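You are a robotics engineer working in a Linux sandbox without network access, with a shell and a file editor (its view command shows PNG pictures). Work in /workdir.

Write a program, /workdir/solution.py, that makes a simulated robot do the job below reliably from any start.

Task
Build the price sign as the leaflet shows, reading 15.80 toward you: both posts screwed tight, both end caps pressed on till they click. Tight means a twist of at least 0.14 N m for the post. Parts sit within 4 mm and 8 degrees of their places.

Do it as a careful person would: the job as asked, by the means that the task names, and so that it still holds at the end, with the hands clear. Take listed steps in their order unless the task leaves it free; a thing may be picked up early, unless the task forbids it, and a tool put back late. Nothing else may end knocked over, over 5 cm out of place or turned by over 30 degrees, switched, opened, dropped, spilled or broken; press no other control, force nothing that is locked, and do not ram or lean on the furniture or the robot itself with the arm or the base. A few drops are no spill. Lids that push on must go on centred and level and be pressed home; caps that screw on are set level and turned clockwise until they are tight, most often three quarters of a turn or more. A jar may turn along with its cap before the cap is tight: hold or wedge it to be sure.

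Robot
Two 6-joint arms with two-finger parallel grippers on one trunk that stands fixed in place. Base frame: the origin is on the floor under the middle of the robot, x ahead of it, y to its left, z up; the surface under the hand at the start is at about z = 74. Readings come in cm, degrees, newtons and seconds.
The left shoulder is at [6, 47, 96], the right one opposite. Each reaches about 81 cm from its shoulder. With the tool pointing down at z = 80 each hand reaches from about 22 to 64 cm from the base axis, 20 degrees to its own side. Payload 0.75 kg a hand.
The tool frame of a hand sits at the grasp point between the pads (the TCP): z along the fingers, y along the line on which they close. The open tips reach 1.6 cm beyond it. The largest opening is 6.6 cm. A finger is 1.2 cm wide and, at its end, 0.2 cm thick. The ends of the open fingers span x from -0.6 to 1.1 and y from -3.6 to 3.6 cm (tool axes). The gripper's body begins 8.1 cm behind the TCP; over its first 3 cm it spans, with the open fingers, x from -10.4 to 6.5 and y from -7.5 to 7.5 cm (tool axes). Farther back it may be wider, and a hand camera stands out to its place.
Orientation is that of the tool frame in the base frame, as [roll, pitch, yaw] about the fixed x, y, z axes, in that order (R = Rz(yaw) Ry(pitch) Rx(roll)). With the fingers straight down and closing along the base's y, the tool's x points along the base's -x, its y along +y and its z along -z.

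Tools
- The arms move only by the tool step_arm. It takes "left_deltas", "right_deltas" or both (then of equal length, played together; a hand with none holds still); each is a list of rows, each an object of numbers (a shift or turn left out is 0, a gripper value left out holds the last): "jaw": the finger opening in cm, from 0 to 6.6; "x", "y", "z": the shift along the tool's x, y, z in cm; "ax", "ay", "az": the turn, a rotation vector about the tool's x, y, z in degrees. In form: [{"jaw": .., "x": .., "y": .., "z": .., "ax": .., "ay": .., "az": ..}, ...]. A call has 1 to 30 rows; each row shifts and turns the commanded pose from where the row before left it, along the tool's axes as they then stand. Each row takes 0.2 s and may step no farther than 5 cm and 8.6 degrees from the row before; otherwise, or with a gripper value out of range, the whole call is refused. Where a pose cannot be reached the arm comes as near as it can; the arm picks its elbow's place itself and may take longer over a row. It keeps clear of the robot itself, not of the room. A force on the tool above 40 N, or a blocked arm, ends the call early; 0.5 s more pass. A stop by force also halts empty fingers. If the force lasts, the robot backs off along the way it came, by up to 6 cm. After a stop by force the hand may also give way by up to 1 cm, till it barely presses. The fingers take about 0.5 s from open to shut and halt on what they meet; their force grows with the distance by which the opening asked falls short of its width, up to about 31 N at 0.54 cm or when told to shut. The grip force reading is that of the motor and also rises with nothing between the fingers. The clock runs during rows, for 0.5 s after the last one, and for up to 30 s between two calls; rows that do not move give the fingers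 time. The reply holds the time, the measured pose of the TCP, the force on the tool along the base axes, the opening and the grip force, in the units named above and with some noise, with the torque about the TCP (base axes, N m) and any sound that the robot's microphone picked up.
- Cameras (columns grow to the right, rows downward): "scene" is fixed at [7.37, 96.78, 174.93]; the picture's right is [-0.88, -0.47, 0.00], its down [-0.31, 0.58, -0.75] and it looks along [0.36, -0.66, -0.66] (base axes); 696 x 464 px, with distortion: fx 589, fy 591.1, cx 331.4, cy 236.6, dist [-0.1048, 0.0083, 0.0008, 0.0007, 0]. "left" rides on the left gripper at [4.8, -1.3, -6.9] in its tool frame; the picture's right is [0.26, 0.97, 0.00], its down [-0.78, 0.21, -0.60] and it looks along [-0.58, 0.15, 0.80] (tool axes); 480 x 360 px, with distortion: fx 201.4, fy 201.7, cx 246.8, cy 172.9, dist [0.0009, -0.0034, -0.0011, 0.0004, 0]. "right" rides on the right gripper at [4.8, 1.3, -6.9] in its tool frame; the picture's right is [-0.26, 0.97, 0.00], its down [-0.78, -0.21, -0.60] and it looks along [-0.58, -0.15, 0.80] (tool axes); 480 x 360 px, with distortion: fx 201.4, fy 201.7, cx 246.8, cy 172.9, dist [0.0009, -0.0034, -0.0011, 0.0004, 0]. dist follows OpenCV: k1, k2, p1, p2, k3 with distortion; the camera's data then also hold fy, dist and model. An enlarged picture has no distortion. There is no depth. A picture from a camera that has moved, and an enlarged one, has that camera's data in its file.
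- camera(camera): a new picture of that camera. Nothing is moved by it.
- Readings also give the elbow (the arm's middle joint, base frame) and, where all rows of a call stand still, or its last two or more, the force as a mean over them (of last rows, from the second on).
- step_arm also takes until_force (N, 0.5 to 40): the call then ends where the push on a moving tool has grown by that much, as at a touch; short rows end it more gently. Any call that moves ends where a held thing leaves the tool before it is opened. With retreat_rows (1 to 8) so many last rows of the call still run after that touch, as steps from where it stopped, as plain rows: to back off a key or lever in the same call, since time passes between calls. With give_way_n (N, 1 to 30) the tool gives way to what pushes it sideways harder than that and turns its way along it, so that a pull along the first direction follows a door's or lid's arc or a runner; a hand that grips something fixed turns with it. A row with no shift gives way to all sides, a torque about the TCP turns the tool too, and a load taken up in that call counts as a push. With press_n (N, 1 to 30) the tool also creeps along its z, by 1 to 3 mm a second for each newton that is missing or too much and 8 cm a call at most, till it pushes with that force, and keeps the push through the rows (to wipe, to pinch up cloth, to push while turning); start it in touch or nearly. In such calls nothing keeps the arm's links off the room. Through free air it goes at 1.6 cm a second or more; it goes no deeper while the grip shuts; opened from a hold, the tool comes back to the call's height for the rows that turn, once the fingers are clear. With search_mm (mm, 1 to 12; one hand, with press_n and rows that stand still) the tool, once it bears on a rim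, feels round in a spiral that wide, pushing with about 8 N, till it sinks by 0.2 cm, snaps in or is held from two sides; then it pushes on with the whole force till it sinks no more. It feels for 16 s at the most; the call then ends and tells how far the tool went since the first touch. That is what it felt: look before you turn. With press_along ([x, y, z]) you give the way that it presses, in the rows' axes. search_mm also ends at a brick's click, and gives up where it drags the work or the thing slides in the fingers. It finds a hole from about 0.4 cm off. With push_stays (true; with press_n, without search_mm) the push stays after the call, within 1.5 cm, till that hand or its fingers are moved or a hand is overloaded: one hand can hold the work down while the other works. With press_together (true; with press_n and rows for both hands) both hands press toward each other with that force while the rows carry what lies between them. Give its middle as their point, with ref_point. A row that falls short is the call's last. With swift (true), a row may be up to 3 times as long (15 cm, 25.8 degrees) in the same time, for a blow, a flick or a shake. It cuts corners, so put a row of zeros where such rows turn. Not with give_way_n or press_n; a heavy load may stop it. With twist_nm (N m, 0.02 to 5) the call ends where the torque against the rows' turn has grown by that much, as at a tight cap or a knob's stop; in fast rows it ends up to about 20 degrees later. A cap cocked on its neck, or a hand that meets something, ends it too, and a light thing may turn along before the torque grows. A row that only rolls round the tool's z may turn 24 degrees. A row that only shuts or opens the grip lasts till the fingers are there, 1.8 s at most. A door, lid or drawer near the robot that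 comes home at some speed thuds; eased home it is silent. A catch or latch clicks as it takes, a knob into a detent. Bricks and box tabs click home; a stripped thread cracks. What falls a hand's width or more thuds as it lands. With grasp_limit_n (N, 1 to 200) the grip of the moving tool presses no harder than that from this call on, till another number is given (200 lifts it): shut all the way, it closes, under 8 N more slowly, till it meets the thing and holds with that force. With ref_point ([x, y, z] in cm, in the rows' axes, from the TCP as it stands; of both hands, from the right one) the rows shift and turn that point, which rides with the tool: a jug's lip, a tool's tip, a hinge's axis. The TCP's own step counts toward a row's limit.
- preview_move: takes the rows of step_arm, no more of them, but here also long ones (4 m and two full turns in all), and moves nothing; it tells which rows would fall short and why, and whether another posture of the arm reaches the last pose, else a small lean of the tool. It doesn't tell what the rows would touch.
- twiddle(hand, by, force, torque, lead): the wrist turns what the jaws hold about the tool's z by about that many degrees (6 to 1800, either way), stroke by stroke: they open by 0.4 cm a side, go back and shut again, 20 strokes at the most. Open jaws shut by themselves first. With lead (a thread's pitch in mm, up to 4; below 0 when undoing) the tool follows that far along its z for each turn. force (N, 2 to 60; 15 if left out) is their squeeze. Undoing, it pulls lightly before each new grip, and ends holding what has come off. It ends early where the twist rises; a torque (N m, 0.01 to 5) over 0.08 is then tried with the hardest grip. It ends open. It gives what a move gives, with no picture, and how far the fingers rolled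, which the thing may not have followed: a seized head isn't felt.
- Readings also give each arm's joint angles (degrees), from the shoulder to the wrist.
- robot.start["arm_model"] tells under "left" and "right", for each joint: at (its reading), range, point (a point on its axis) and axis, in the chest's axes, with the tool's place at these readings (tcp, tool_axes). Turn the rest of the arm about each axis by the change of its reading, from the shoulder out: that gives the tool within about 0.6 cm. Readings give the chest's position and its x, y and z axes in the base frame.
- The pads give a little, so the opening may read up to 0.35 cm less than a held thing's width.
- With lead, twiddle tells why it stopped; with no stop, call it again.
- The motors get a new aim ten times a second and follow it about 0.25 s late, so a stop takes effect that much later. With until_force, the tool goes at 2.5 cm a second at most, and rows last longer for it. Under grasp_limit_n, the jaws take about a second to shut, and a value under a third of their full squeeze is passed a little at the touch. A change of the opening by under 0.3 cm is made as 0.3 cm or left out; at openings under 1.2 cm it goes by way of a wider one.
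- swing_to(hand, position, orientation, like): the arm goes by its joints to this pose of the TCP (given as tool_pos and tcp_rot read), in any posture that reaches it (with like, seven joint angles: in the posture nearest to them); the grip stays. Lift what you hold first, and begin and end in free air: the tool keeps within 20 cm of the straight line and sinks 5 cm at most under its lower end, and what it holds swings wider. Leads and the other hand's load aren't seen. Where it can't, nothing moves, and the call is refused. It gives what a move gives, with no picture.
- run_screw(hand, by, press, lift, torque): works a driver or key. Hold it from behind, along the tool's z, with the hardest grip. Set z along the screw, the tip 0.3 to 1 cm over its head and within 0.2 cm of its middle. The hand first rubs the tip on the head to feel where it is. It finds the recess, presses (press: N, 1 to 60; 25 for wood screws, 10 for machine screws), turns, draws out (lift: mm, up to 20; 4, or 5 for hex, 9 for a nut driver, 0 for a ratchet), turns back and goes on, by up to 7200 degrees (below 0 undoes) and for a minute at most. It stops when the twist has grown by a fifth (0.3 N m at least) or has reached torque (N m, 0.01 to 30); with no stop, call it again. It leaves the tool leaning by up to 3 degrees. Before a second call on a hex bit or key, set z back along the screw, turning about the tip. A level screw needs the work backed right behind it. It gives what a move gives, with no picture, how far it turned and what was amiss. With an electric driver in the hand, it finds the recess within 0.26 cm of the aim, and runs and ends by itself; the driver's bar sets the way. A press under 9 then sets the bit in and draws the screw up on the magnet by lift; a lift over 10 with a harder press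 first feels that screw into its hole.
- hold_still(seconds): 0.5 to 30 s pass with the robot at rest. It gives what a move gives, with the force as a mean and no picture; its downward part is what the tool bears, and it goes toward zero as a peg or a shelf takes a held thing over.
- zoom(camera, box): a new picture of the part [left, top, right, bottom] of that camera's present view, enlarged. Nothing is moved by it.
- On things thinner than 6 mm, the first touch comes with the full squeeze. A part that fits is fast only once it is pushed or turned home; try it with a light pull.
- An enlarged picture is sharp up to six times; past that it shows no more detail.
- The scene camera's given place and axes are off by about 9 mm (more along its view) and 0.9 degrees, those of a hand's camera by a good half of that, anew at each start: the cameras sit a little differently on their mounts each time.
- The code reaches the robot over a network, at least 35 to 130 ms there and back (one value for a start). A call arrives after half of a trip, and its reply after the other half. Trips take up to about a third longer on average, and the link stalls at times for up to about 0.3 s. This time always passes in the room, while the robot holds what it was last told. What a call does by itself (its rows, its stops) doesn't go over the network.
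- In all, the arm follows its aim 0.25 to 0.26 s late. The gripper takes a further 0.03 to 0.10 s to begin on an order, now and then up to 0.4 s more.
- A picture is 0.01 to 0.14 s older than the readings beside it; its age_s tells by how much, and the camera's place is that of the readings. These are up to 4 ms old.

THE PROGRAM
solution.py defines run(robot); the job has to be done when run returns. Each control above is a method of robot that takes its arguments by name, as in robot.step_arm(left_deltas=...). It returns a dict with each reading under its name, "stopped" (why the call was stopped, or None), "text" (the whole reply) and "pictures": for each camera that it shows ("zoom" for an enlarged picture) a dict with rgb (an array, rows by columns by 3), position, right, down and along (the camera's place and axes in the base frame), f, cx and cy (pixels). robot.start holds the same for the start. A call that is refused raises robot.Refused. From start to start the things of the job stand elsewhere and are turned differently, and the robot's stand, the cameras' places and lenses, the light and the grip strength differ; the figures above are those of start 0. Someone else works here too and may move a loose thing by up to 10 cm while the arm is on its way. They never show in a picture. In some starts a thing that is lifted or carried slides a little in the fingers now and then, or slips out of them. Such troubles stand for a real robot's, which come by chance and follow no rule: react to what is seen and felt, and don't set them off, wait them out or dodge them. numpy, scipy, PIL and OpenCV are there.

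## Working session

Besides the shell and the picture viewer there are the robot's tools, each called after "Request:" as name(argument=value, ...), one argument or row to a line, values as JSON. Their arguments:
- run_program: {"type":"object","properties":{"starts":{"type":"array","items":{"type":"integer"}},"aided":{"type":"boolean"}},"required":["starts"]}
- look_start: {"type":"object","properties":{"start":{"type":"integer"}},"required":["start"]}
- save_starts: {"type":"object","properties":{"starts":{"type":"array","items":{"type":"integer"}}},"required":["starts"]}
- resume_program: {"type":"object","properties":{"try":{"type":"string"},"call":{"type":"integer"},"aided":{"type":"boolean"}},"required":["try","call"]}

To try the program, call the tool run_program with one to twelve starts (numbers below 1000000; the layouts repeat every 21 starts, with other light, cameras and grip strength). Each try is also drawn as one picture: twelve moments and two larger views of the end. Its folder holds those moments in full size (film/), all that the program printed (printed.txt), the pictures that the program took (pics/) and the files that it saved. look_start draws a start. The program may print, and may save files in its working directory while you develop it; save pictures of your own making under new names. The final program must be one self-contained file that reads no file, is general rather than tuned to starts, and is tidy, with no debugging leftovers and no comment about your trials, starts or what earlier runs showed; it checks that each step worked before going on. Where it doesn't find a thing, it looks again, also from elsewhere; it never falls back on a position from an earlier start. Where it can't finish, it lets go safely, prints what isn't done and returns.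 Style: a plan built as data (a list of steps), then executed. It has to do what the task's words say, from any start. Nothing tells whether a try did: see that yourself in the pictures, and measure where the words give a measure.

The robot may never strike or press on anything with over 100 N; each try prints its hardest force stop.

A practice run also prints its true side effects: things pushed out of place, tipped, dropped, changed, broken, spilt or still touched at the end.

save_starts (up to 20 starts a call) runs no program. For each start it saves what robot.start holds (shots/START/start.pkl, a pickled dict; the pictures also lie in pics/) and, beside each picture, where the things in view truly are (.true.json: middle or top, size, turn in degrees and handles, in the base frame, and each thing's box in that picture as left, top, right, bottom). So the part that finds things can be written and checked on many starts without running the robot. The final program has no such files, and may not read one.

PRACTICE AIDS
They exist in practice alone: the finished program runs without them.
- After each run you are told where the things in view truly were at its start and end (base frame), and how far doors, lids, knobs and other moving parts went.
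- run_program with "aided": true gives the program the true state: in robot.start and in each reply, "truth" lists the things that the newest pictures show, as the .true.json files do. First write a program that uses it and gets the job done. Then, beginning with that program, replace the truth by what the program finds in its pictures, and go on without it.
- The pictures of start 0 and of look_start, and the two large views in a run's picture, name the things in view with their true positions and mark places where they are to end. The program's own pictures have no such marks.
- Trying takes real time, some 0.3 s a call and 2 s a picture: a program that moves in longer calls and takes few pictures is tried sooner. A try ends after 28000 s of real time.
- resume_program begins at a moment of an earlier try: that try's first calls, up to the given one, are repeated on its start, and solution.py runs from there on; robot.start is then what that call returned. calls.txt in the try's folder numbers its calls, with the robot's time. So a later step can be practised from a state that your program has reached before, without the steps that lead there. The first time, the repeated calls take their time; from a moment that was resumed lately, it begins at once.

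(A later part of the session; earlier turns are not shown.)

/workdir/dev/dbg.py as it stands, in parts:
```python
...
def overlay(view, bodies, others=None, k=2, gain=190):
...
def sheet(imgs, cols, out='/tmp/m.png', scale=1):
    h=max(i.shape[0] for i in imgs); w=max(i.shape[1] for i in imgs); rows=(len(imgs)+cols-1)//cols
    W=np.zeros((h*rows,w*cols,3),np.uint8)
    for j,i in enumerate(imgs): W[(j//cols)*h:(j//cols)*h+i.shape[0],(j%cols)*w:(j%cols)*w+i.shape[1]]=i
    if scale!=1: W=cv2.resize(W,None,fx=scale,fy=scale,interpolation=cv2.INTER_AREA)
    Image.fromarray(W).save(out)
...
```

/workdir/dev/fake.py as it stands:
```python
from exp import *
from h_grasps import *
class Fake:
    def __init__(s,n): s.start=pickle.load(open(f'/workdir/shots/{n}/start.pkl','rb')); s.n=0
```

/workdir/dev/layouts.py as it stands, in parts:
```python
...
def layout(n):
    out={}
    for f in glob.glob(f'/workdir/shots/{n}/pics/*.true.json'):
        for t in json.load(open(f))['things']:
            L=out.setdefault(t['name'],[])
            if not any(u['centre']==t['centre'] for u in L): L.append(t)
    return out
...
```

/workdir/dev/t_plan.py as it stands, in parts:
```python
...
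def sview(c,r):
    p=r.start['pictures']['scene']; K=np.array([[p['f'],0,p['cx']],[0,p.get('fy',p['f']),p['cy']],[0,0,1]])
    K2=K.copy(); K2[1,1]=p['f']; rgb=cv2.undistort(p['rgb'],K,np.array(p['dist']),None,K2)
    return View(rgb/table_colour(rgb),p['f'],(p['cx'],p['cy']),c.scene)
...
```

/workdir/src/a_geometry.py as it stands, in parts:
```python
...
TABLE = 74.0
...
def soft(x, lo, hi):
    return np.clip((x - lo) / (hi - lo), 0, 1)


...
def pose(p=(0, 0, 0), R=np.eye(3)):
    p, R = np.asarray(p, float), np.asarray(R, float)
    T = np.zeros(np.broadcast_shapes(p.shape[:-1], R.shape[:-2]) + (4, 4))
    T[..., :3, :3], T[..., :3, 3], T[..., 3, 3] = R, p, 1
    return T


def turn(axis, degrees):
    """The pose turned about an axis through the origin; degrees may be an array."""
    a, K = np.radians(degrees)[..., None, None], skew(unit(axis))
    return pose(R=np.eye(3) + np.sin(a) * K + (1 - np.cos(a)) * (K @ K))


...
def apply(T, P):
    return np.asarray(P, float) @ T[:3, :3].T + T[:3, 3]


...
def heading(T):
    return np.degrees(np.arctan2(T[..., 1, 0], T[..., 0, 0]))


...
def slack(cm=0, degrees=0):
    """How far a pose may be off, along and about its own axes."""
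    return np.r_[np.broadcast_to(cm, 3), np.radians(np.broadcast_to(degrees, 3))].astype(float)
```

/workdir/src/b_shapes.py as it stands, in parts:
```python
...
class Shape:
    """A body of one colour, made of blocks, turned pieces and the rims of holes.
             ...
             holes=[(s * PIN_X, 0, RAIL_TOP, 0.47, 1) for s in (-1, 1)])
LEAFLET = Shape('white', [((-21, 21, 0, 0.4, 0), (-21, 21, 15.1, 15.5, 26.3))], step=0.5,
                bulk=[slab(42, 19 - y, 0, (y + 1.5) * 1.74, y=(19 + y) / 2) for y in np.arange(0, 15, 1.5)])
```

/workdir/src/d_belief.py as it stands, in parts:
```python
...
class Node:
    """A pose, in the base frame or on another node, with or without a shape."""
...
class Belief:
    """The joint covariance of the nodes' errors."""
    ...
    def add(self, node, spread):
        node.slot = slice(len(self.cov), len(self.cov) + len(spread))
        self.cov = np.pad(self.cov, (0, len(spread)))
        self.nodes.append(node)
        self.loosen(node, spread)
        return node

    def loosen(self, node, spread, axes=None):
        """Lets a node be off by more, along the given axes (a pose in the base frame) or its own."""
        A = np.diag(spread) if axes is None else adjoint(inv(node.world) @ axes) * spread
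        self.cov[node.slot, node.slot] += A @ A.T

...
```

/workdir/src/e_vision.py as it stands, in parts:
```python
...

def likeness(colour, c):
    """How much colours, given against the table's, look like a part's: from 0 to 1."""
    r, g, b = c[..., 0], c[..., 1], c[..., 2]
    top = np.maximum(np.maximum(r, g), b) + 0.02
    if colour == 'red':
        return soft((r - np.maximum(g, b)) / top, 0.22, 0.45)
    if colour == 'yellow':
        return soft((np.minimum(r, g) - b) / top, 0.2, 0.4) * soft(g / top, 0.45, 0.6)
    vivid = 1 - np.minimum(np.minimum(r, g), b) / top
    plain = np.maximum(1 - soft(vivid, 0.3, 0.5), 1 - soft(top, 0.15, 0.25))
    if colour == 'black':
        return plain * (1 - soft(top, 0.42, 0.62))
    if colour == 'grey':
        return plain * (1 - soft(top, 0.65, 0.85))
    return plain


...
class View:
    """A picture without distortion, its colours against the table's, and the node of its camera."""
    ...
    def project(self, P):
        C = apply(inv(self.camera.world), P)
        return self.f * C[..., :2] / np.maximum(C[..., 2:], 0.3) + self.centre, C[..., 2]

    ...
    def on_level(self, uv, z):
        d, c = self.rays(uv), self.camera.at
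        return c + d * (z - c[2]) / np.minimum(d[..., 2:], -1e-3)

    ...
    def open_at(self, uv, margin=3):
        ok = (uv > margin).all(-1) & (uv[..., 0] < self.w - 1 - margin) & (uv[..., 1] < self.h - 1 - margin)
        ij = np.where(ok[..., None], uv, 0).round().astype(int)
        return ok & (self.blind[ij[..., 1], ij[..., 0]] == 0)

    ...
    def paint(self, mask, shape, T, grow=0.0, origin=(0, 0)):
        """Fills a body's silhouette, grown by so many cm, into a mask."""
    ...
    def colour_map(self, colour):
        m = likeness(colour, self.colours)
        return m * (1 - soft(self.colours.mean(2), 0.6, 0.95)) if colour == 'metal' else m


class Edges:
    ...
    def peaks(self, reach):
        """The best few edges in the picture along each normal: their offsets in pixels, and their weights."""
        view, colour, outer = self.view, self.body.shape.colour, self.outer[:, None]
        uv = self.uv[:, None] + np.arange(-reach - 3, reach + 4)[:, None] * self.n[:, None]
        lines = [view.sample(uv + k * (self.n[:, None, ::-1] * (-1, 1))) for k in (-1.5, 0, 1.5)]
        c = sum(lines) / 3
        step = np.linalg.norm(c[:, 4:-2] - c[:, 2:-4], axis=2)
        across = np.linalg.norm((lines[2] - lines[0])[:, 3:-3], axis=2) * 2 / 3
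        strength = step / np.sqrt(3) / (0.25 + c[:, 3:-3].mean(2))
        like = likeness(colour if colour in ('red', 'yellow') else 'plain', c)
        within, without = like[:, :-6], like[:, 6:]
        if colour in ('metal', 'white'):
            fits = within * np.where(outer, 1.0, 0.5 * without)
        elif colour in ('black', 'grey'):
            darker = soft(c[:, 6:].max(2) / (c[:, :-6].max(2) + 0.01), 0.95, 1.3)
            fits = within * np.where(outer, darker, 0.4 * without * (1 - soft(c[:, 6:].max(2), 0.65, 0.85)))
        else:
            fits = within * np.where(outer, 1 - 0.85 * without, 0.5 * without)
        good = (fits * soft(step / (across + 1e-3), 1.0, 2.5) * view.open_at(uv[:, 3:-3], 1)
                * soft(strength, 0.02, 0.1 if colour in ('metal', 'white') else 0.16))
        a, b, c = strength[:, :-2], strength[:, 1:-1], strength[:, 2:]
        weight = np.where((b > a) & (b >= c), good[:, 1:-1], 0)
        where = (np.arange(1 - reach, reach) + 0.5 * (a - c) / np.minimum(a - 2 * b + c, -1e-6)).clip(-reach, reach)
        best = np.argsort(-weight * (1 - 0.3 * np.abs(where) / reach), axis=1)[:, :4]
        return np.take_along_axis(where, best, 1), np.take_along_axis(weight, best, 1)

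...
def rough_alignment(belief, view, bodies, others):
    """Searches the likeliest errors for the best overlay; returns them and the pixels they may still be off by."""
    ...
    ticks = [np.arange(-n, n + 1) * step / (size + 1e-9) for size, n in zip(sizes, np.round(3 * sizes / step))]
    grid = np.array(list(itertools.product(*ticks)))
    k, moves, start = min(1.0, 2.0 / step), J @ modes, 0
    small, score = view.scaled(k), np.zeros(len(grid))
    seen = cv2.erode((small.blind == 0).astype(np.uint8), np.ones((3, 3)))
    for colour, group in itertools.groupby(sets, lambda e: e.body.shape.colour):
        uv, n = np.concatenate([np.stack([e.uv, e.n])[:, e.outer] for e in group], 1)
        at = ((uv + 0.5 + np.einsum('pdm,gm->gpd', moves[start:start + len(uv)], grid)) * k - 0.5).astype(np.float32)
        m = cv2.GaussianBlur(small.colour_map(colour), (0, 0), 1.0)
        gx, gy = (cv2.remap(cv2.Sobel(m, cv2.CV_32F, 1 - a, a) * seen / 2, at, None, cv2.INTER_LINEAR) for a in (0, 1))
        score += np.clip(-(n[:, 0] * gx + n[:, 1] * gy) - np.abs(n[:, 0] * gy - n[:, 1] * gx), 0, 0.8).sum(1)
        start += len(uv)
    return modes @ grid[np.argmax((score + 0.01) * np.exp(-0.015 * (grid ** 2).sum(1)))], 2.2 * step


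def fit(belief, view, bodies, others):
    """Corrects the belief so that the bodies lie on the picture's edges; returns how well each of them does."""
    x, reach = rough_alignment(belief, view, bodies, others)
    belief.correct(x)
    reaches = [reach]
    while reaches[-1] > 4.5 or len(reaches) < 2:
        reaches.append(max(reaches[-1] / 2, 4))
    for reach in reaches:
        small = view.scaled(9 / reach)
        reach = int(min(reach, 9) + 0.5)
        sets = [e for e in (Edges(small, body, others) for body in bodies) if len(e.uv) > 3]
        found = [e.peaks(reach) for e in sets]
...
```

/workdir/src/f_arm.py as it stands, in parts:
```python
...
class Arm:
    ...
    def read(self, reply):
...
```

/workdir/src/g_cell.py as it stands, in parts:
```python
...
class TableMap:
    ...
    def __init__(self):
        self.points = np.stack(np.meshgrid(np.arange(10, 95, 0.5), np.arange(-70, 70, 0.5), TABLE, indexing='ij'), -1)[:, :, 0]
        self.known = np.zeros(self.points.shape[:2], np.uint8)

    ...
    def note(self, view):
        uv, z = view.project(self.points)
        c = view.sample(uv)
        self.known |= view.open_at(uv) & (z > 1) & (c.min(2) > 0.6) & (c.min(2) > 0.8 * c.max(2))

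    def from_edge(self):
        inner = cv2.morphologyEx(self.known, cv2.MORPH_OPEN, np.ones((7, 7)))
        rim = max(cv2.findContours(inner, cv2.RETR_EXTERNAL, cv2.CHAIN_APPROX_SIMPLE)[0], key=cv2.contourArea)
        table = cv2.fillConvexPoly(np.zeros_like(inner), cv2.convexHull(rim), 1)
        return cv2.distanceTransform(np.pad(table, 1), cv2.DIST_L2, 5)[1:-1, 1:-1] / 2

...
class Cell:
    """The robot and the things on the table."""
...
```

View /tmp/m.png

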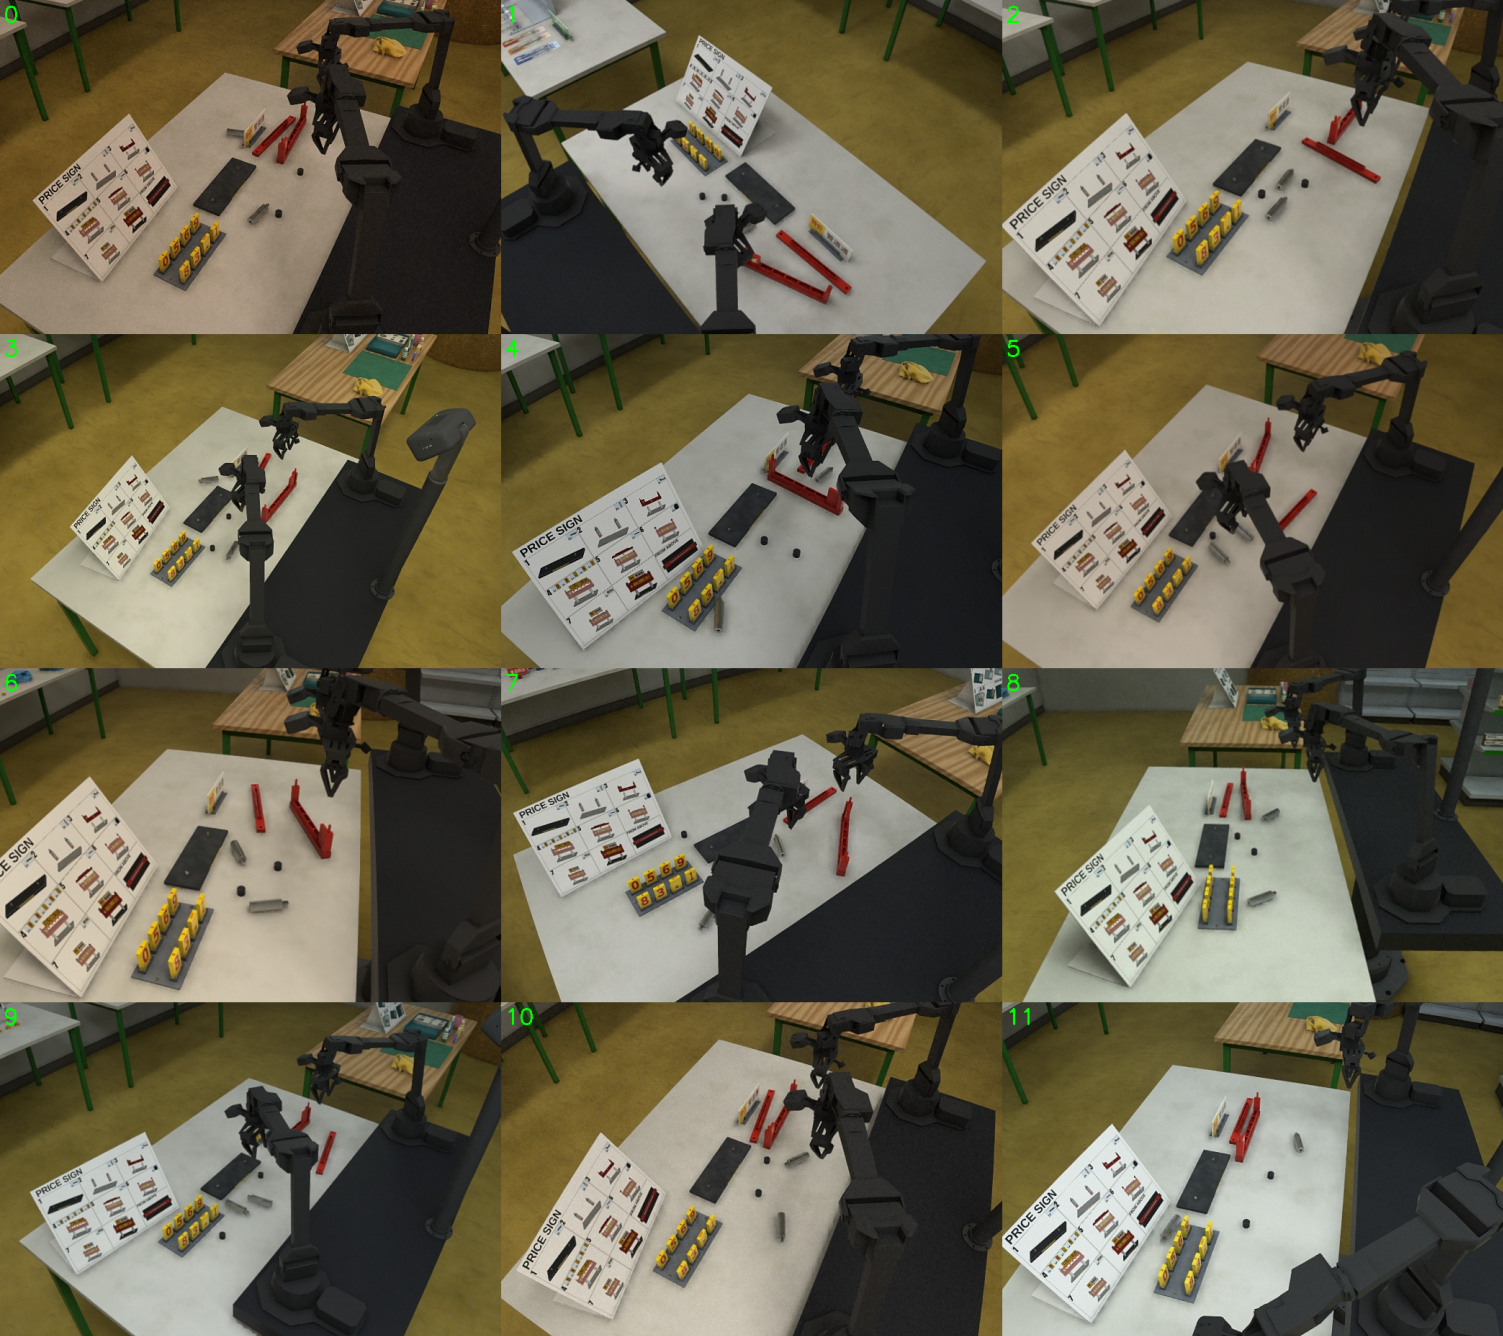

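```bash
cd /workdir; cat > src/i_find.py <<'E'
from h_grasps import *
# ---------------------------------------------------------------- finding the things

def overhead(view, level, scale):
    """An empty view straight down from a view's place, with scale pixels to the cm on a level over the table.

    Also returns where each of its pixels lies in the given view.
    """
    eye = view.camera.at
    camera = Node('overhead', pose(eye, [[0, 1, 0], [1, 0, 0], [0, 0, -1]]))
    above = View(np.zeros((100 * scale, 160 * scale, 1), np.float32), scale * (eye[2] - level), (eye[1::-1] - (-80, 10)) * scale, camera)
    pixels = np.stack(np.meshgrid(np.arange(above.w), np.arange(above.h)), -1)
    uv, z = view.project(above.on_level(pixels, level))
    return above, np.where(z[..., None] > 1, uv, -9).astype(np.float32), above.on_level(pixels, TABLE)


def stencil(above, pieces, T, origin, size, band):
    """For each colour of the pieces at the pose T: 1 where it should show, and less than 0 in a band round them."""
    labels = np.zeros((size, size), np.uint8)
    for k, (shape, offset) in enumerate(pieces):
        labels[above.paint(np.zeros_like(labels), shape, T @ offset, origin=origin) > 0] = k + 1
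    around = (cv2.dilate(labels, np.ones((2 * band + 1,) * 2)) > 0) & (labels == 0)
    colours = np.array([''] + [shape.colour for shape, _ in pieces])
    return {c: ((colours == c)[labels] - 0.5 * around).astype(np.float32) for c in set(colours[1:]) - {'white'}}


def sightings(view, hidden, on_table, pieces, rests):
    """Poses on the table in which pieces (shape, offset) best cover their colours in a view, the best first.

    Each comes with the share of its stencil that matches.
    """
    cloud = np.vstack([apply(offset, shape.box) for shape, offset in pieces])
    middle, span = (cloud.min(0) + cloud.max(0)) / 2, np.linalg.norm(np.ptp(cloud, axis=0))
    level, scale = TABLE + apply(rests[0], middle)[2], int(np.clip(50 / span, 1, 5) + 0.5)
    above, uv, ground = overhead(view, level, scale)
    free = view.open_at(uv) & (cv2.remap(hidden, uv, None, cv2.INTER_NEAREST) == 0) & on_table(ground)
    maps = {shape.colour: (2 * cv2.remap(view.colour_map(shape.colour), uv, None, cv2.INTER_LINEAR) - 1) * free for shape, _ in pieces}
    blobs = cv2.GaussianBlur(maps[pieces[-1][0].colour].clip(0), (0, 0), span * scale / 6)
    half, reach, band = int((0.6 * span + 2) * scale), int((span / 3 + 1) * scale), max(2, int(0.7 * scale))
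    maps = {c: np.pad(m, half + reach) for c, m in maps.items()}
    free, found = np.pad(free.astype(np.float32), half + reach), []
    for _ in range(10):
        _, strength, _, anchor = cv2.minMaxLoc(blobs)
        if strength < 0.04:
            break
        cv2.circle(blobs, anchor, int(1.3 * reach), 0, -1)
        window = tuple(slice(a, a + 2 * (half + reach) + 1) for a in anchor[::-1])
        for rest, yaw in itertools.product(rests, np.arange(0, 360, 6 if span > 20 else 15 if span > 4 else 90)):
            T = turn(Z, yaw) @ rest
            T = pose((above.on_level(anchor, level) - apply(T, middle)) * (1, 1, 0) + TABLE * Z) @ T
            shown = stencil(above, pieces, T, np.subtract(anchor, half), 2 * half + 1, band)
            _, score, _, at = cv2.minMaxLoc(sum(cv2.matchTemplate(maps[c][window], s, cv2.TM_CCORR) for c, s in shown.items()))
            weights = sum(np.abs(s) for s in shown.values())
            seen = (weights * free[window][at[1]:at[1] + 2 * half + 1, at[0]:at[0] + 2 * half + 1]).sum()
            share = score / (0.75 * seen + 0.25 * weights.sum() + 1e-6)
            found.append((share, pose(np.r_[np.subtract(at[::-1], reach) / scale, 0]) @ T))
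    return sorted(found, key=lambda sighting: -sighting[0])
E
python3 - <<'E'
def sub(f,a,b):
    s=open(f).read(); assert a in s,(f,a); open(f,'w').write(s.replace(a,b,1))
sub('/workdir/src/b_shapes.py',"LEAFLET = Shape('white',","LEAFLET = Shape('printed',")
s=open('/workdir/src/e_vision.py').read()
s=s.replace("if colour in ('metal', 'white'):","if colour in ('metal', 'white', 'printed'):").replace("0.1 if colour in ('metal', 'white') else 0.16","0.1 if colour in ('metal', 'white', 'printed') else 0.16")
s=s.replace('''        m = likeness(colour, self.colours)
        return''','''        if colour == 'printed':
            grey = self.colours.min(2)
            paper = cv2.morphologyEx(grey, cv2.MORPH_CLOSE, np.ones((int(self.f / 100) | 1,) * 2))
            ink = soft(1 - grey / (paper + 0.01), 0.1, 0.25) * soft(paper, 0.5, 0.7)
            return soft(cv2.GaussianBlur(ink, (0, 0), self.f / 120), 0.0, 0.05)
        m = likeness(colour, self.colours)
        return''')
open('/workdir/src/e_vision.py','w').write(s)
sub('/workdir/src/g_cell.py',"np.arange(10, 95, 0.5), np.arange(-70, 70, 0.5)","np.arange(10, 110, 0.5), np.arange(-80, 80, 0.5)")
E
cat > dev/t_find0.py <<'E'
from t_plan import *
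from i_find import *
ims=[]
for n in map(int,sys.argv[1:]):
    r=Fake(n); c=Cell(r); v=sview(c,r)
    for a in c.arms:
        for b in a.bodies: v.paint(v.blind,b.shape,b.world,0.8)
    c.table.note(v); edge=c.table.from_edge(); t=time.time()
    S=sightings(v,np.zeros_like(v.blind),lambda P:c.table.at(edge,P)>0,[(LEAFLET,np.eye(4))],[np.eye(4)])
    L=layout(n); b=np.array(L['offer card'][0]['centre'])+[-4,30,0]
    print(n,'%.1fs'%(time.time()-t),[(round(s,2),(T[:2,3]-b[:2]).round().tolist(),round(heading(T))) for s,T in S[:3]])
    m=v.colour_map('printed'); v.raw=v.raw*np.dstack([1-0.5*m,1-.5*m,1+0*m])
    ims.append(overlay(v,[Node('l',S[0][1],LEAFLET)],k=1))
sheet(ims,3,scale=0.6)
E
rm -f /tmp/m.png; python3 dev/t_find0.py 0 1 3 4 7 8 11 15 17
```

```text
0 0.3s [(np.float32(0.57), [26.0, 39.0], 138), (np.float32(0.55), [13.0, 27.0], -72), (np.float32(0.54), [11.0, 30.0], -78)]
1 0.3s [(np.float32(0.74), [18.0, 33.0], 48), (np.float32(0.74), [1.0, 37.0], -96), (np.float32(0.74), [16.0, 36.0], 42)]
3 0.3s [(np.float32(0.69), [12.0, 32.0], -78), (np.float32(0.67), [14.0, 33.0], -84), (np.float32(0.67), [12.0, 33.0], -84)]
4 0.3s [(np.float32(0.53), [-13.0, 48.0], 30), (np.float32(0.45), [22.0, 36.0], 78), (np.float32(0.43), [17.0, 32.0], -12)]
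7 0.3s [(np.float32(0.5), [27.0, 39.0], 96), (np.float32(0.48), [33.0, 40.0], 114), (np.float32(0.47), [25.0, 36.0], 156)]
8 0.3s [(np.float32(0.48), [5.0, 44.0], -90), (np.float32(0.48), [23.0, 52.0], 102), (np.float32(0.47), [24.0, 42.0], 114)]
11 0.3s [(np.float32(0.46), [51.0, 45.0], 66), (np.float32(0.46), [50.0, 46.0], 72), (np.float32(0.45), [49.0, 46.0], 78)]
15 0.4s [(np.float32(0.78), [24.0, 47.0], 54), (np.float32(0.77), [26.0, 47.0], 48), (np.float32(0.77), [22.0, 44.0], 48)]
17 0.3s [(np.float32(0.68), [5.0, 36.0], -90), (np.float32(0.68), [5.0, 40.0], -96), (np.float32(0.66), [26.0, 37.0], 42)]
```

View /tmp/m.png

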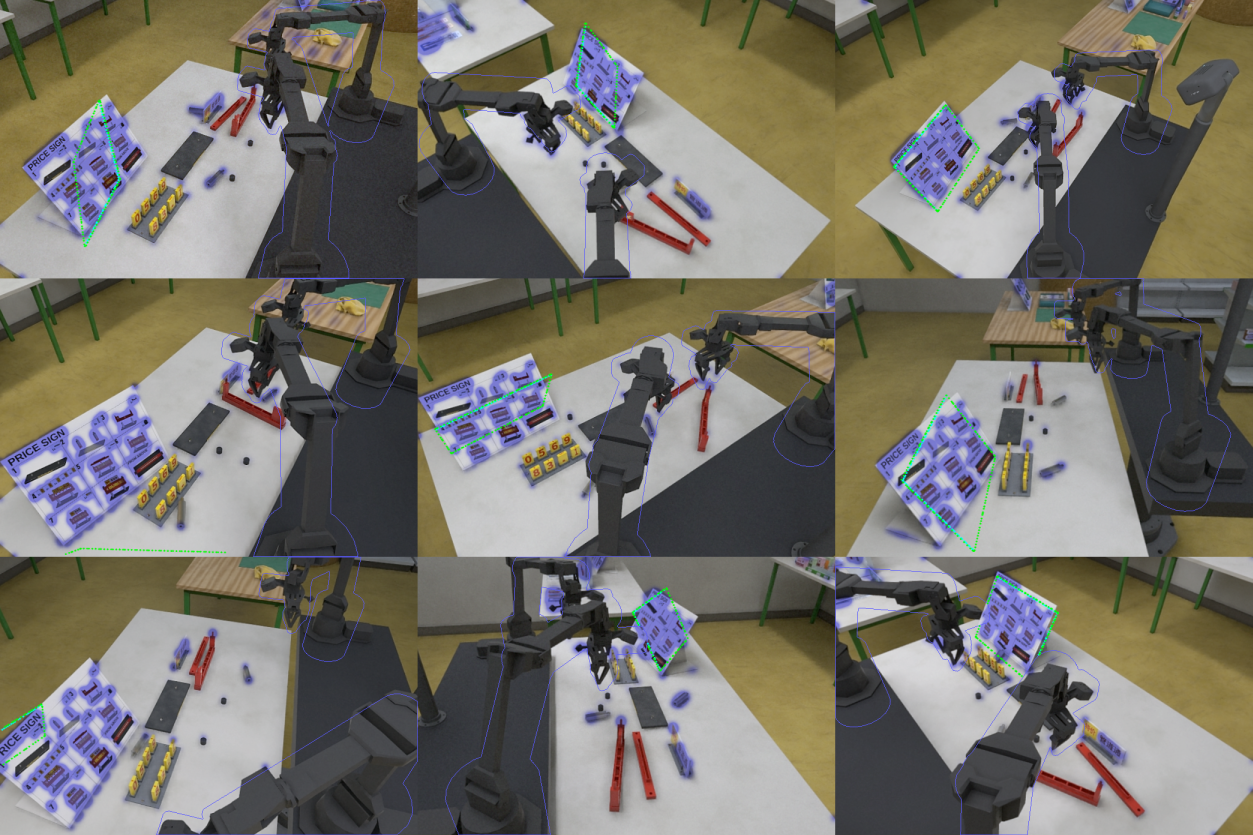

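```bash
cd /workdir; python3 - <<'E'
def sub(f,a,b):
    s=open(f).read(); assert a in s,(f,a); open(f,'w').write(s.replace(a,b,1))
sub('src/e_vision.py',"""            return soft(cv2.GaussianBlur(ink, (0, 0), self.f / 120), 0.0, 0.05)
""","""            return cv2.morphologyEx(ink, cv2.MORPH_CLOSE, cv2.getStructuringElement(cv2.MORPH_ELLIPSE, (int(self.f / 25) | 1,) * 2))
""")
sub('src/e_vision.py',"""def fit(belief, view, bodies, others):
    \"\"\"Corrects the belief so that the bodies lie on the picture's edges; returns how well each of them does.\"\"\"
    x, reach = rough_alignment(belief, view, bodies, others)
""","""def fit(belief, view, bodies, others, search=True):
    \"\"\"Corrects the belief so that the bodies lie on the picture's edges; returns how well each of them does.\"\"\"
    x, reach = rough_alignment(belief, view, bodies, others) if search else (np.zeros(len(belief.cov)), 4.0)
""")
s=open('src/i_find.py').read()
s=s.replace("def sightings(view, hidden, on_table, pieces, rests):","def sightings(view, hidden, on_table, pieces, rests, yaws):")
s=s.replace("itertools.product(rests, np.arange(0, 360, 6 if span > 20 else 15 if span > 4 else 90))","itertools.product(rests, yaws)")
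s=s.replace("""            share = score / (0.75 * seen + 0.25 * weights.sum() + 1e-6)
            found.append((share, pose(np.r_[np.subtract(at[::-1], reach) / scale, 0]) @ T))
    return sorted(found, key=lambda sighting: -sighting[0])
""","""            if score > 0.3 * seen + 0.1 * weights.sum():
                found.append((score, pose(np.r_[np.subtract(at[::-1], reach) / scale, 0]) @ T))
    return [T for _, T in sorted(found, key=lambda sighting: -sighting[0])]


def try_pose(view, pieces, others, T, spread):
    \"\"\"Fits pieces (shape, offset) near the pose T with all else held still; returns their mean mark and the pose.\"\"\"
    belief, root = Belief(), Node('trial', T)
    belief.loosen(belief.add(root, slack()), spread, pose(apply(T, pieces[0][0].middle)))
    bodies = [Node('piece', offset, shape, root) for shape, offset in pieces]
    still = View(view.raw, view.f, view.centre, Node('camera', view.camera.world), view.blind)
    marks = fit(belief, still, bodies, bodies + others)
    counts = [np.sqrt(len(body.shape.skin)) for body in marks]
    return np.dot(list(marks.values()), counts) / (sum(counts) + 1e-9), root.T
""")
s=s.replace('''    """Poses on the table in which pieces (shape, offset) best cover their colours in a view, the best first.

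    Each comes with the share of its stencil that matches.
    """''','''    """Poses on the table in which pieces (shape, offset) cover their colours in a view, the best first."""''')
open('src/i_find.py','w').write(s)
E
cat > dev/t_find0.py <<'E'
from t_plan import *
from i_find import *
ims=[]
for n in map(int,sys.argv[1:]):
    r=Fake(n); c=Cell(r); v=sview(c,r)
    for a in c.arms:
        for b in a.bodies: v.paint(v.blind,b.shape,b.world,0.8)
    c.table.note(v); edge=c.table.from_edge(); t=time.time(); P=[(LEAFLET,np.eye(4))]
    S=sightings(v,np.zeros_like(v.blind),lambda P:c.table.at(edge,P)>0,P,[np.eye(4)],np.arange(-150,-25,6))
    L=layout(n); b=np.array(L['offer card'][0]['centre'])+[-4,30,0]
    R=[try_pose(v,P,[],T,slack(2,5)*ON_TABLE) for T in S[:4]]
    print(n,'%.1fs'%(time.time()-t),[((T[:2,3]-b[:2]).round().tolist(),round(heading(T))) for T in S[:1]],[(round(float(m),2),(T[:2,3]-b[:2]).round().tolist(),round(heading(T))) for m,T in R])
    m=v.colour_map('printed'); v.raw=v.raw*np.dstack([1-0.3*m,1-.3*m,1+0*m])
    ims.append(overlay(v,[Node('l',max(R,key=lambda r:r[0])[1],LEAFLET)],k=1))
sheet(ims[:9],3,scale=0.6)
E
rm -f /tmp/m.png; python3 dev/t_find0.py 0 1 3 4 7 8 11 15 17 2 5 6 9 10 12 13 14 16 18 19
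```

```text
0 0.1s [] []Traceback (most recent call last):
  File "/workdir/dev/t_find0.py", line 14, in <module>
    ims.append(overlay(v,[Node('l',max(R,key=lambda r:r[0])[1],LEAFLET)],k=1))
                                   ~~~^^^^^^^^^^^^^^^^^^^^^
ValueError: max() iterable argument is empty
```

View /tmp/m.png

```text
The path /tmp/m.png does not exist. Please provide a valid path.
```

```bash
cd /workdir; python3 - <<'E'
def sub(f,a,b):
    s=open(f).read(); assert a in s,(f,a); open(f,'w').write(s.replace(a,b,1))
sub('src/e_vision.py',"ink = soft(1 - grey / (paper + 0.01), 0.1, 0.25)","ink = soft(1 - grey / (paper + 0.01), 0.07, 0.14)")
sub('src/e_vision.py',"int(self.f / 25) | 1","int(self.f / 18) | 1")
sub('dev/t_find0.py',"max(R,key=lambda r:r[0])[1],LEAFLET)]","max(R,key=lambda r:r[0])[1],LEAFLET)] if R else []")
E
rm -f /tmp/m.png; python3 dev/t_find0.py 0 1 3 4 7 8 11 15 17 2 5 6 9 10 12 13 14 16 18 19
```

```text
0 0.2s [([13.0, 33.0], -90)] [(0.87, [15.0, 28.0], -85), (0.98, [15.0, 29.0], -86), (0.87, [15.0, 28.0], -85), (0.63, [15.0, 31.0], -86)]
1 0.3s [([0.0, 36.0], -96)] [(0.95, [3.0, 36.0], -88), (0.55, [2.0, 34.0], -86), (0.3, [-2.0, 37.0], -100), (0.57, [2.0, 34.0], -86)]
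3 0.3s [([13.0, 34.0], -84)] [(0.97, [16.0, 31.0], -80), (0.97, [16.0, 31.0], -80), (0.97, [16.0, 31.0], -80), (0.97, [16.0, 31.0], -80)]
4 0.2s [([2.0, 37.0], -84)] [(0.33, [5.0, 36.0], -99), (0.12, [7.0, 33.0], -71), (0.61, [7.0, 44.0], -102), (0.15, [8.0, 34.0], -74)]
7 0.2s [([14.0, 46.0], -120)] [(0.14, [16.0, 47.0], -130), (0.11, [16.0, 47.0], -130), (0.26, [11.0, 47.0], -104), (0.11, [16.0, 48.0], -133)]
8 0.2s [([5.0, 48.0], -96)] [(0.27, [9.0, 48.0], -104), (0.27, [9.0, 41.0], -92), (0.24, [9.0, 41.0], -93), (0.28, [10.0, 44.0], -97)]
11 0.2s [([9.0, 34.0], -84)] [(0.37, [13.0, 36.0], -94), (0.25, [13.0, 28.0], -87), (0.15, [14.0, 29.0], -75), (0.1, [5.0, 30.0], -65)]
15 0.2s [([6.0, 46.0], -78)] [(0.74, [7.0, 47.0], -74), (0.77, [7.0, 47.0], -74), (0.72, [7.0, 47.0], -74), (0.8, [7.0, 47.0], -74)]
17 0.3s [([4.0, 38.0], -96)] [(0.43, [7.0, 39.0], -92), (0.27, [6.0, 42.0], -98), (0.37, [6.0, 38.0], -94), (0.97, [9.0, 41.0], -89)]
2 0.2s [([1.0, 42.0], -66)] [(0.29, [6.0, 39.0], -73), (0.87, [4.0, 44.0], -81), (0.17, [7.0, 40.0], -63), (0.31, [6.0, 39.0], -72)]
5 0.2s [([5.0, 27.0], -72)] [(0.22, [4.0, 23.0], -67), (0.39, [11.0, 31.0], -87), (0.2, [3.0, 23.0], -67), (0.16, [2.0, 28.0], -70)]
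6 0.2s [([7.0, 25.0], -72)] [(0.13, [9.0, 24.0], -71), (0.27, [9.0, 24.0], -81), (0.99, [9.0, 28.0], -88), (0.67, [8.0, 33.0], -88)]
9 0.2s [([5.0, 46.0], -90)] [(0.83, [12.0, 45.0], -98), (0.63, [12.0, 46.0], -99), (0.84, [12.0, 44.0], -99), (0.41, [12.0, 49.0], -96)]
10 0.2s [([5.0, 31.0], -54)] [(0.21, [9.0, 31.0], -61), (0.22, [9.0, 32.0], -65), (0.08, [-2.0, 30.0], -63), (0.15, [2.0, 30.0], -51)]
12 0.2s [([7.0, 41.0], -72)] [(0.13, [12.0, 40.0], -72), (0.11, [1.0, 40.0], -78), (0.12, [11.0, 43.0], -83), (0.12, [2.0, 41.0], -70)]
13 0.2s [([15.0, 50.0], -114)] [(0.43, [16.0, 48.0], -105), (0.41, [15.0, 47.0], -104), (0.61, [15.0, 46.0], -105), (0.51, [15.0, 46.0], -104)]
14 0.1s [([7.0, 25.0], -60)] [(0.18, [5.0, 24.0], -57)]
16 0.2s [([18.0, 44.0], -96)] [(0.41, [21.0, 44.0], -92), (0.45, [21.0, 44.0], -91), (0.41, [21.0, 44.0], -91), (0.44, [21.0, 44.0], -91)]
18 0.2s [([12.0, 34.0], -66)] [(0.16, [16.0, 32.0], -65), (0.16, [17.0, 32.0], -64), (0.16, [16.0, 31.0], -66)]
19 0.2s [([0.0, 27.0], -78)] [(0.37, [7.0, 30.0], -86), (0.13, [0.0, 23.0], -67), (0.14, [-1.0, 27.0], -67), (0.37, [7.0, 30.0], -86)]
```

View /tmp/m.png

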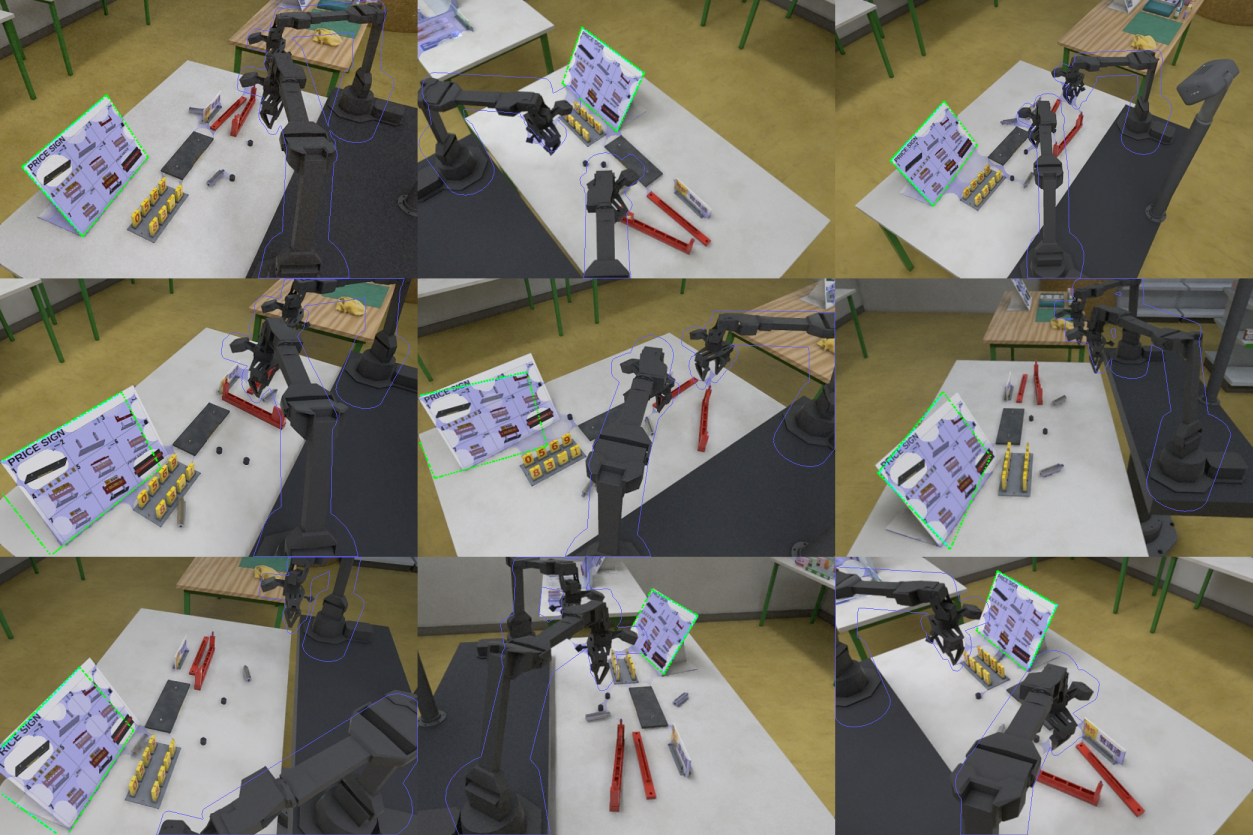

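```bash
cd /workdir; python3 - <<'E'
def sub(f,a,b):
    s=open(f).read(); assert a in s,(f,a); open(f,'w').write(s.replace(a,b,1))
sub('src/e_vision.py',"""        m = cv2.GaussianBlur(small.colour_map(colour), (0, 0), 1.0)
""","""        m = cv2.GaussianBlur(6 * small.raw.min(2) if colour in LIGHT else small.colour_map(colour), (0, 0), 1.0)
""")
sub('src/e_vision.py',"""        score += np.clip(-(n[:, 0] * gx + n[:, 1] * gy) - np.abs(n[:, 0] * gy - n[:, 1] * gx), 0, 0.8).sum(1)
""","""        rise, along = n[:, 0] * gx + n[:, 1] * gy, np.abs(n[:, 0] * gy - n[:, 1] * gx)
        score += np.clip(np.abs(rise) - 3 * along if colour in LIGHT else -rise - along, 0, 0.8).sum(1)
""")
s=open('src/e_vision.py').read()
s=s.replace("('metal', 'white', 'printed')","('metal', *LIGHT)").replace("def likeness(","LIGHT = ('white', 'printed')\n\n\ndef likeness(")
open('src/e_vision.py','w').write(s)
sub('dev/t_find0.py',"slack(2,5)","slack(2.5,7)")
E
python3 dev/t_find0.py 0 1 3 4 7 8 11 15 17 2 5 6 9 10 12 13 14 16 18 19
```

```text
0 0.2s [([13.0, 33.0], -90)] [(0.98, [15.0, 29.0], -86), (0.99, [15.0, 29.0], -86), (0.98, [15.0, 29.0], -86), (0.98, [15.0, 29.0], -86)]
1 0.2s [([0.0, 36.0], -96)] [(0.95, [3.0, 36.0], -88), (0.95, [3.0, 36.0], -88), (0.95, [3.0, 36.0], -88), (0.95, [3.0, 36.0], -88)]
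3 0.2s [([13.0, 34.0], -84)] [(0.97, [16.0, 31.0], -80), (0.97, [16.0, 31.0], -80), (0.97, [16.0, 31.0], -80), (0.97, [16.0, 31.0], -80)]
4 0.2s [([2.0, 37.0], -84)] [(0.95, [6.0, 39.0], -102), (0.57, [2.0, 42.0], -101), (0.96, [6.0, 39.0], -102), (0.31, [2.0, 38.0], -89)]
7 0.2s [([14.0, 46.0], -120)] [(0.22, [14.0, 50.0], -119), (0.26, [11.0, 49.0], -110), (0.59, [14.0, 43.0], -86), (0.14, [10.0, 43.0], -133)]
8 0.2s [([5.0, 48.0], -96)] [(0.69, [9.0, 44.0], -106), (0.69, [9.0, 44.0], -106), (0.68, [9.0, 44.0], -106), (0.68, [9.0, 44.0], -106)]
11 0.2s [([9.0, 34.0], -84)] [(0.57, [13.0, 33.0], -96), (0.7, [13.0, 32.0], -97), (0.25, [6.0, 34.0], -88), (0.18, [7.0, 29.0], -73)]
15 0.2s [([6.0, 46.0], -78)] [(0.76, [7.0, 47.0], -74), (0.76, [7.0, 47.0], -74), (0.77, [7.0, 47.0], -74), (0.75, [7.0, 47.0], -74)]
17 0.2s [([4.0, 38.0], -96)] [(0.97, [9.0, 41.0], -89), (0.97, [9.0, 41.0], -89), (0.97, [9.0, 41.0], -89), (0.97, [9.0, 41.0], -89)]
2 0.2s [([1.0, 42.0], -66)] [(0.83, [4.0, 44.0], -81), (0.79, [4.0, 44.0], -81), (0.41, [0.0, 44.0], -78), (0.67, [4.0, 44.0], -81)]
5 0.2s [([5.0, 27.0], -72)] [(0.3, [4.0, 28.0], -82), (0.98, [11.0, 28.0], -90), (0.98, [11.0, 28.0], -90), (0.28, [4.0, 28.0], -83)]
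6 0.2s [([7.0, 25.0], -72)] [(0.38, [3.0, 30.0], -83), (0.99, [9.0, 28.0], -88), (0.99, [9.0, 28.0], -88), (0.99, [9.0, 28.0], -88)]
9 0.2s [([5.0, 46.0], -90)] [(0.82, [12.0, 44.0], -99), (0.78, [12.0, 44.0], -99), (0.81, [12.0, 44.0], -99), (0.81, [12.0, 44.0], -99)]
10 0.2s [([5.0, 31.0], -54)] [(0.27, [3.0, 35.0], -67), (0.8, [6.0, 36.0], -75), (0.75, [6.0, 36.0], -75), (0.26, [3.0, 35.0], -69)]
12 0.2s [([7.0, 41.0], -72)] [(0.11, [2.0, 40.0], -80), (0.08, [2.0, 37.0], -75), (0.86, [11.0, 45.0], -107), (0.13, [2.0, 41.0], -71)]
13 0.2s [([15.0, 50.0], -114)] [(0.97, [15.0, 45.0], -106), (0.94, [15.0, 45.0], -106), (0.96, [15.0, 45.0], -106), (0.73, [15.0, 45.0], -105)]
14 0.1s [([7.0, 25.0], -60)] [(0.32, [11.0, 27.0], -79)]
16 0.2s [([18.0, 44.0], -96)] [(0.66, [21.0, 39.0], -93), (0.75, [21.0, 39.0], -94), (0.43, [21.0, 40.0], -94), (0.66, [21.0, 39.0], -93)]
18 0.2s [([12.0, 34.0], -66)] [(0.7, [15.0, 36.0], -84), (0.49, [10.0, 37.0], -81), (0.16, [14.0, 28.0], -66)]
19 0.2s [([0.0, 27.0], -78)] [(0.78, [7.0, 26.0], -89), (0.39, [1.0, 28.0], -85), (0.38, [1.0, 28.0], -86), (0.78, [7.0, 26.0], -89)]
```

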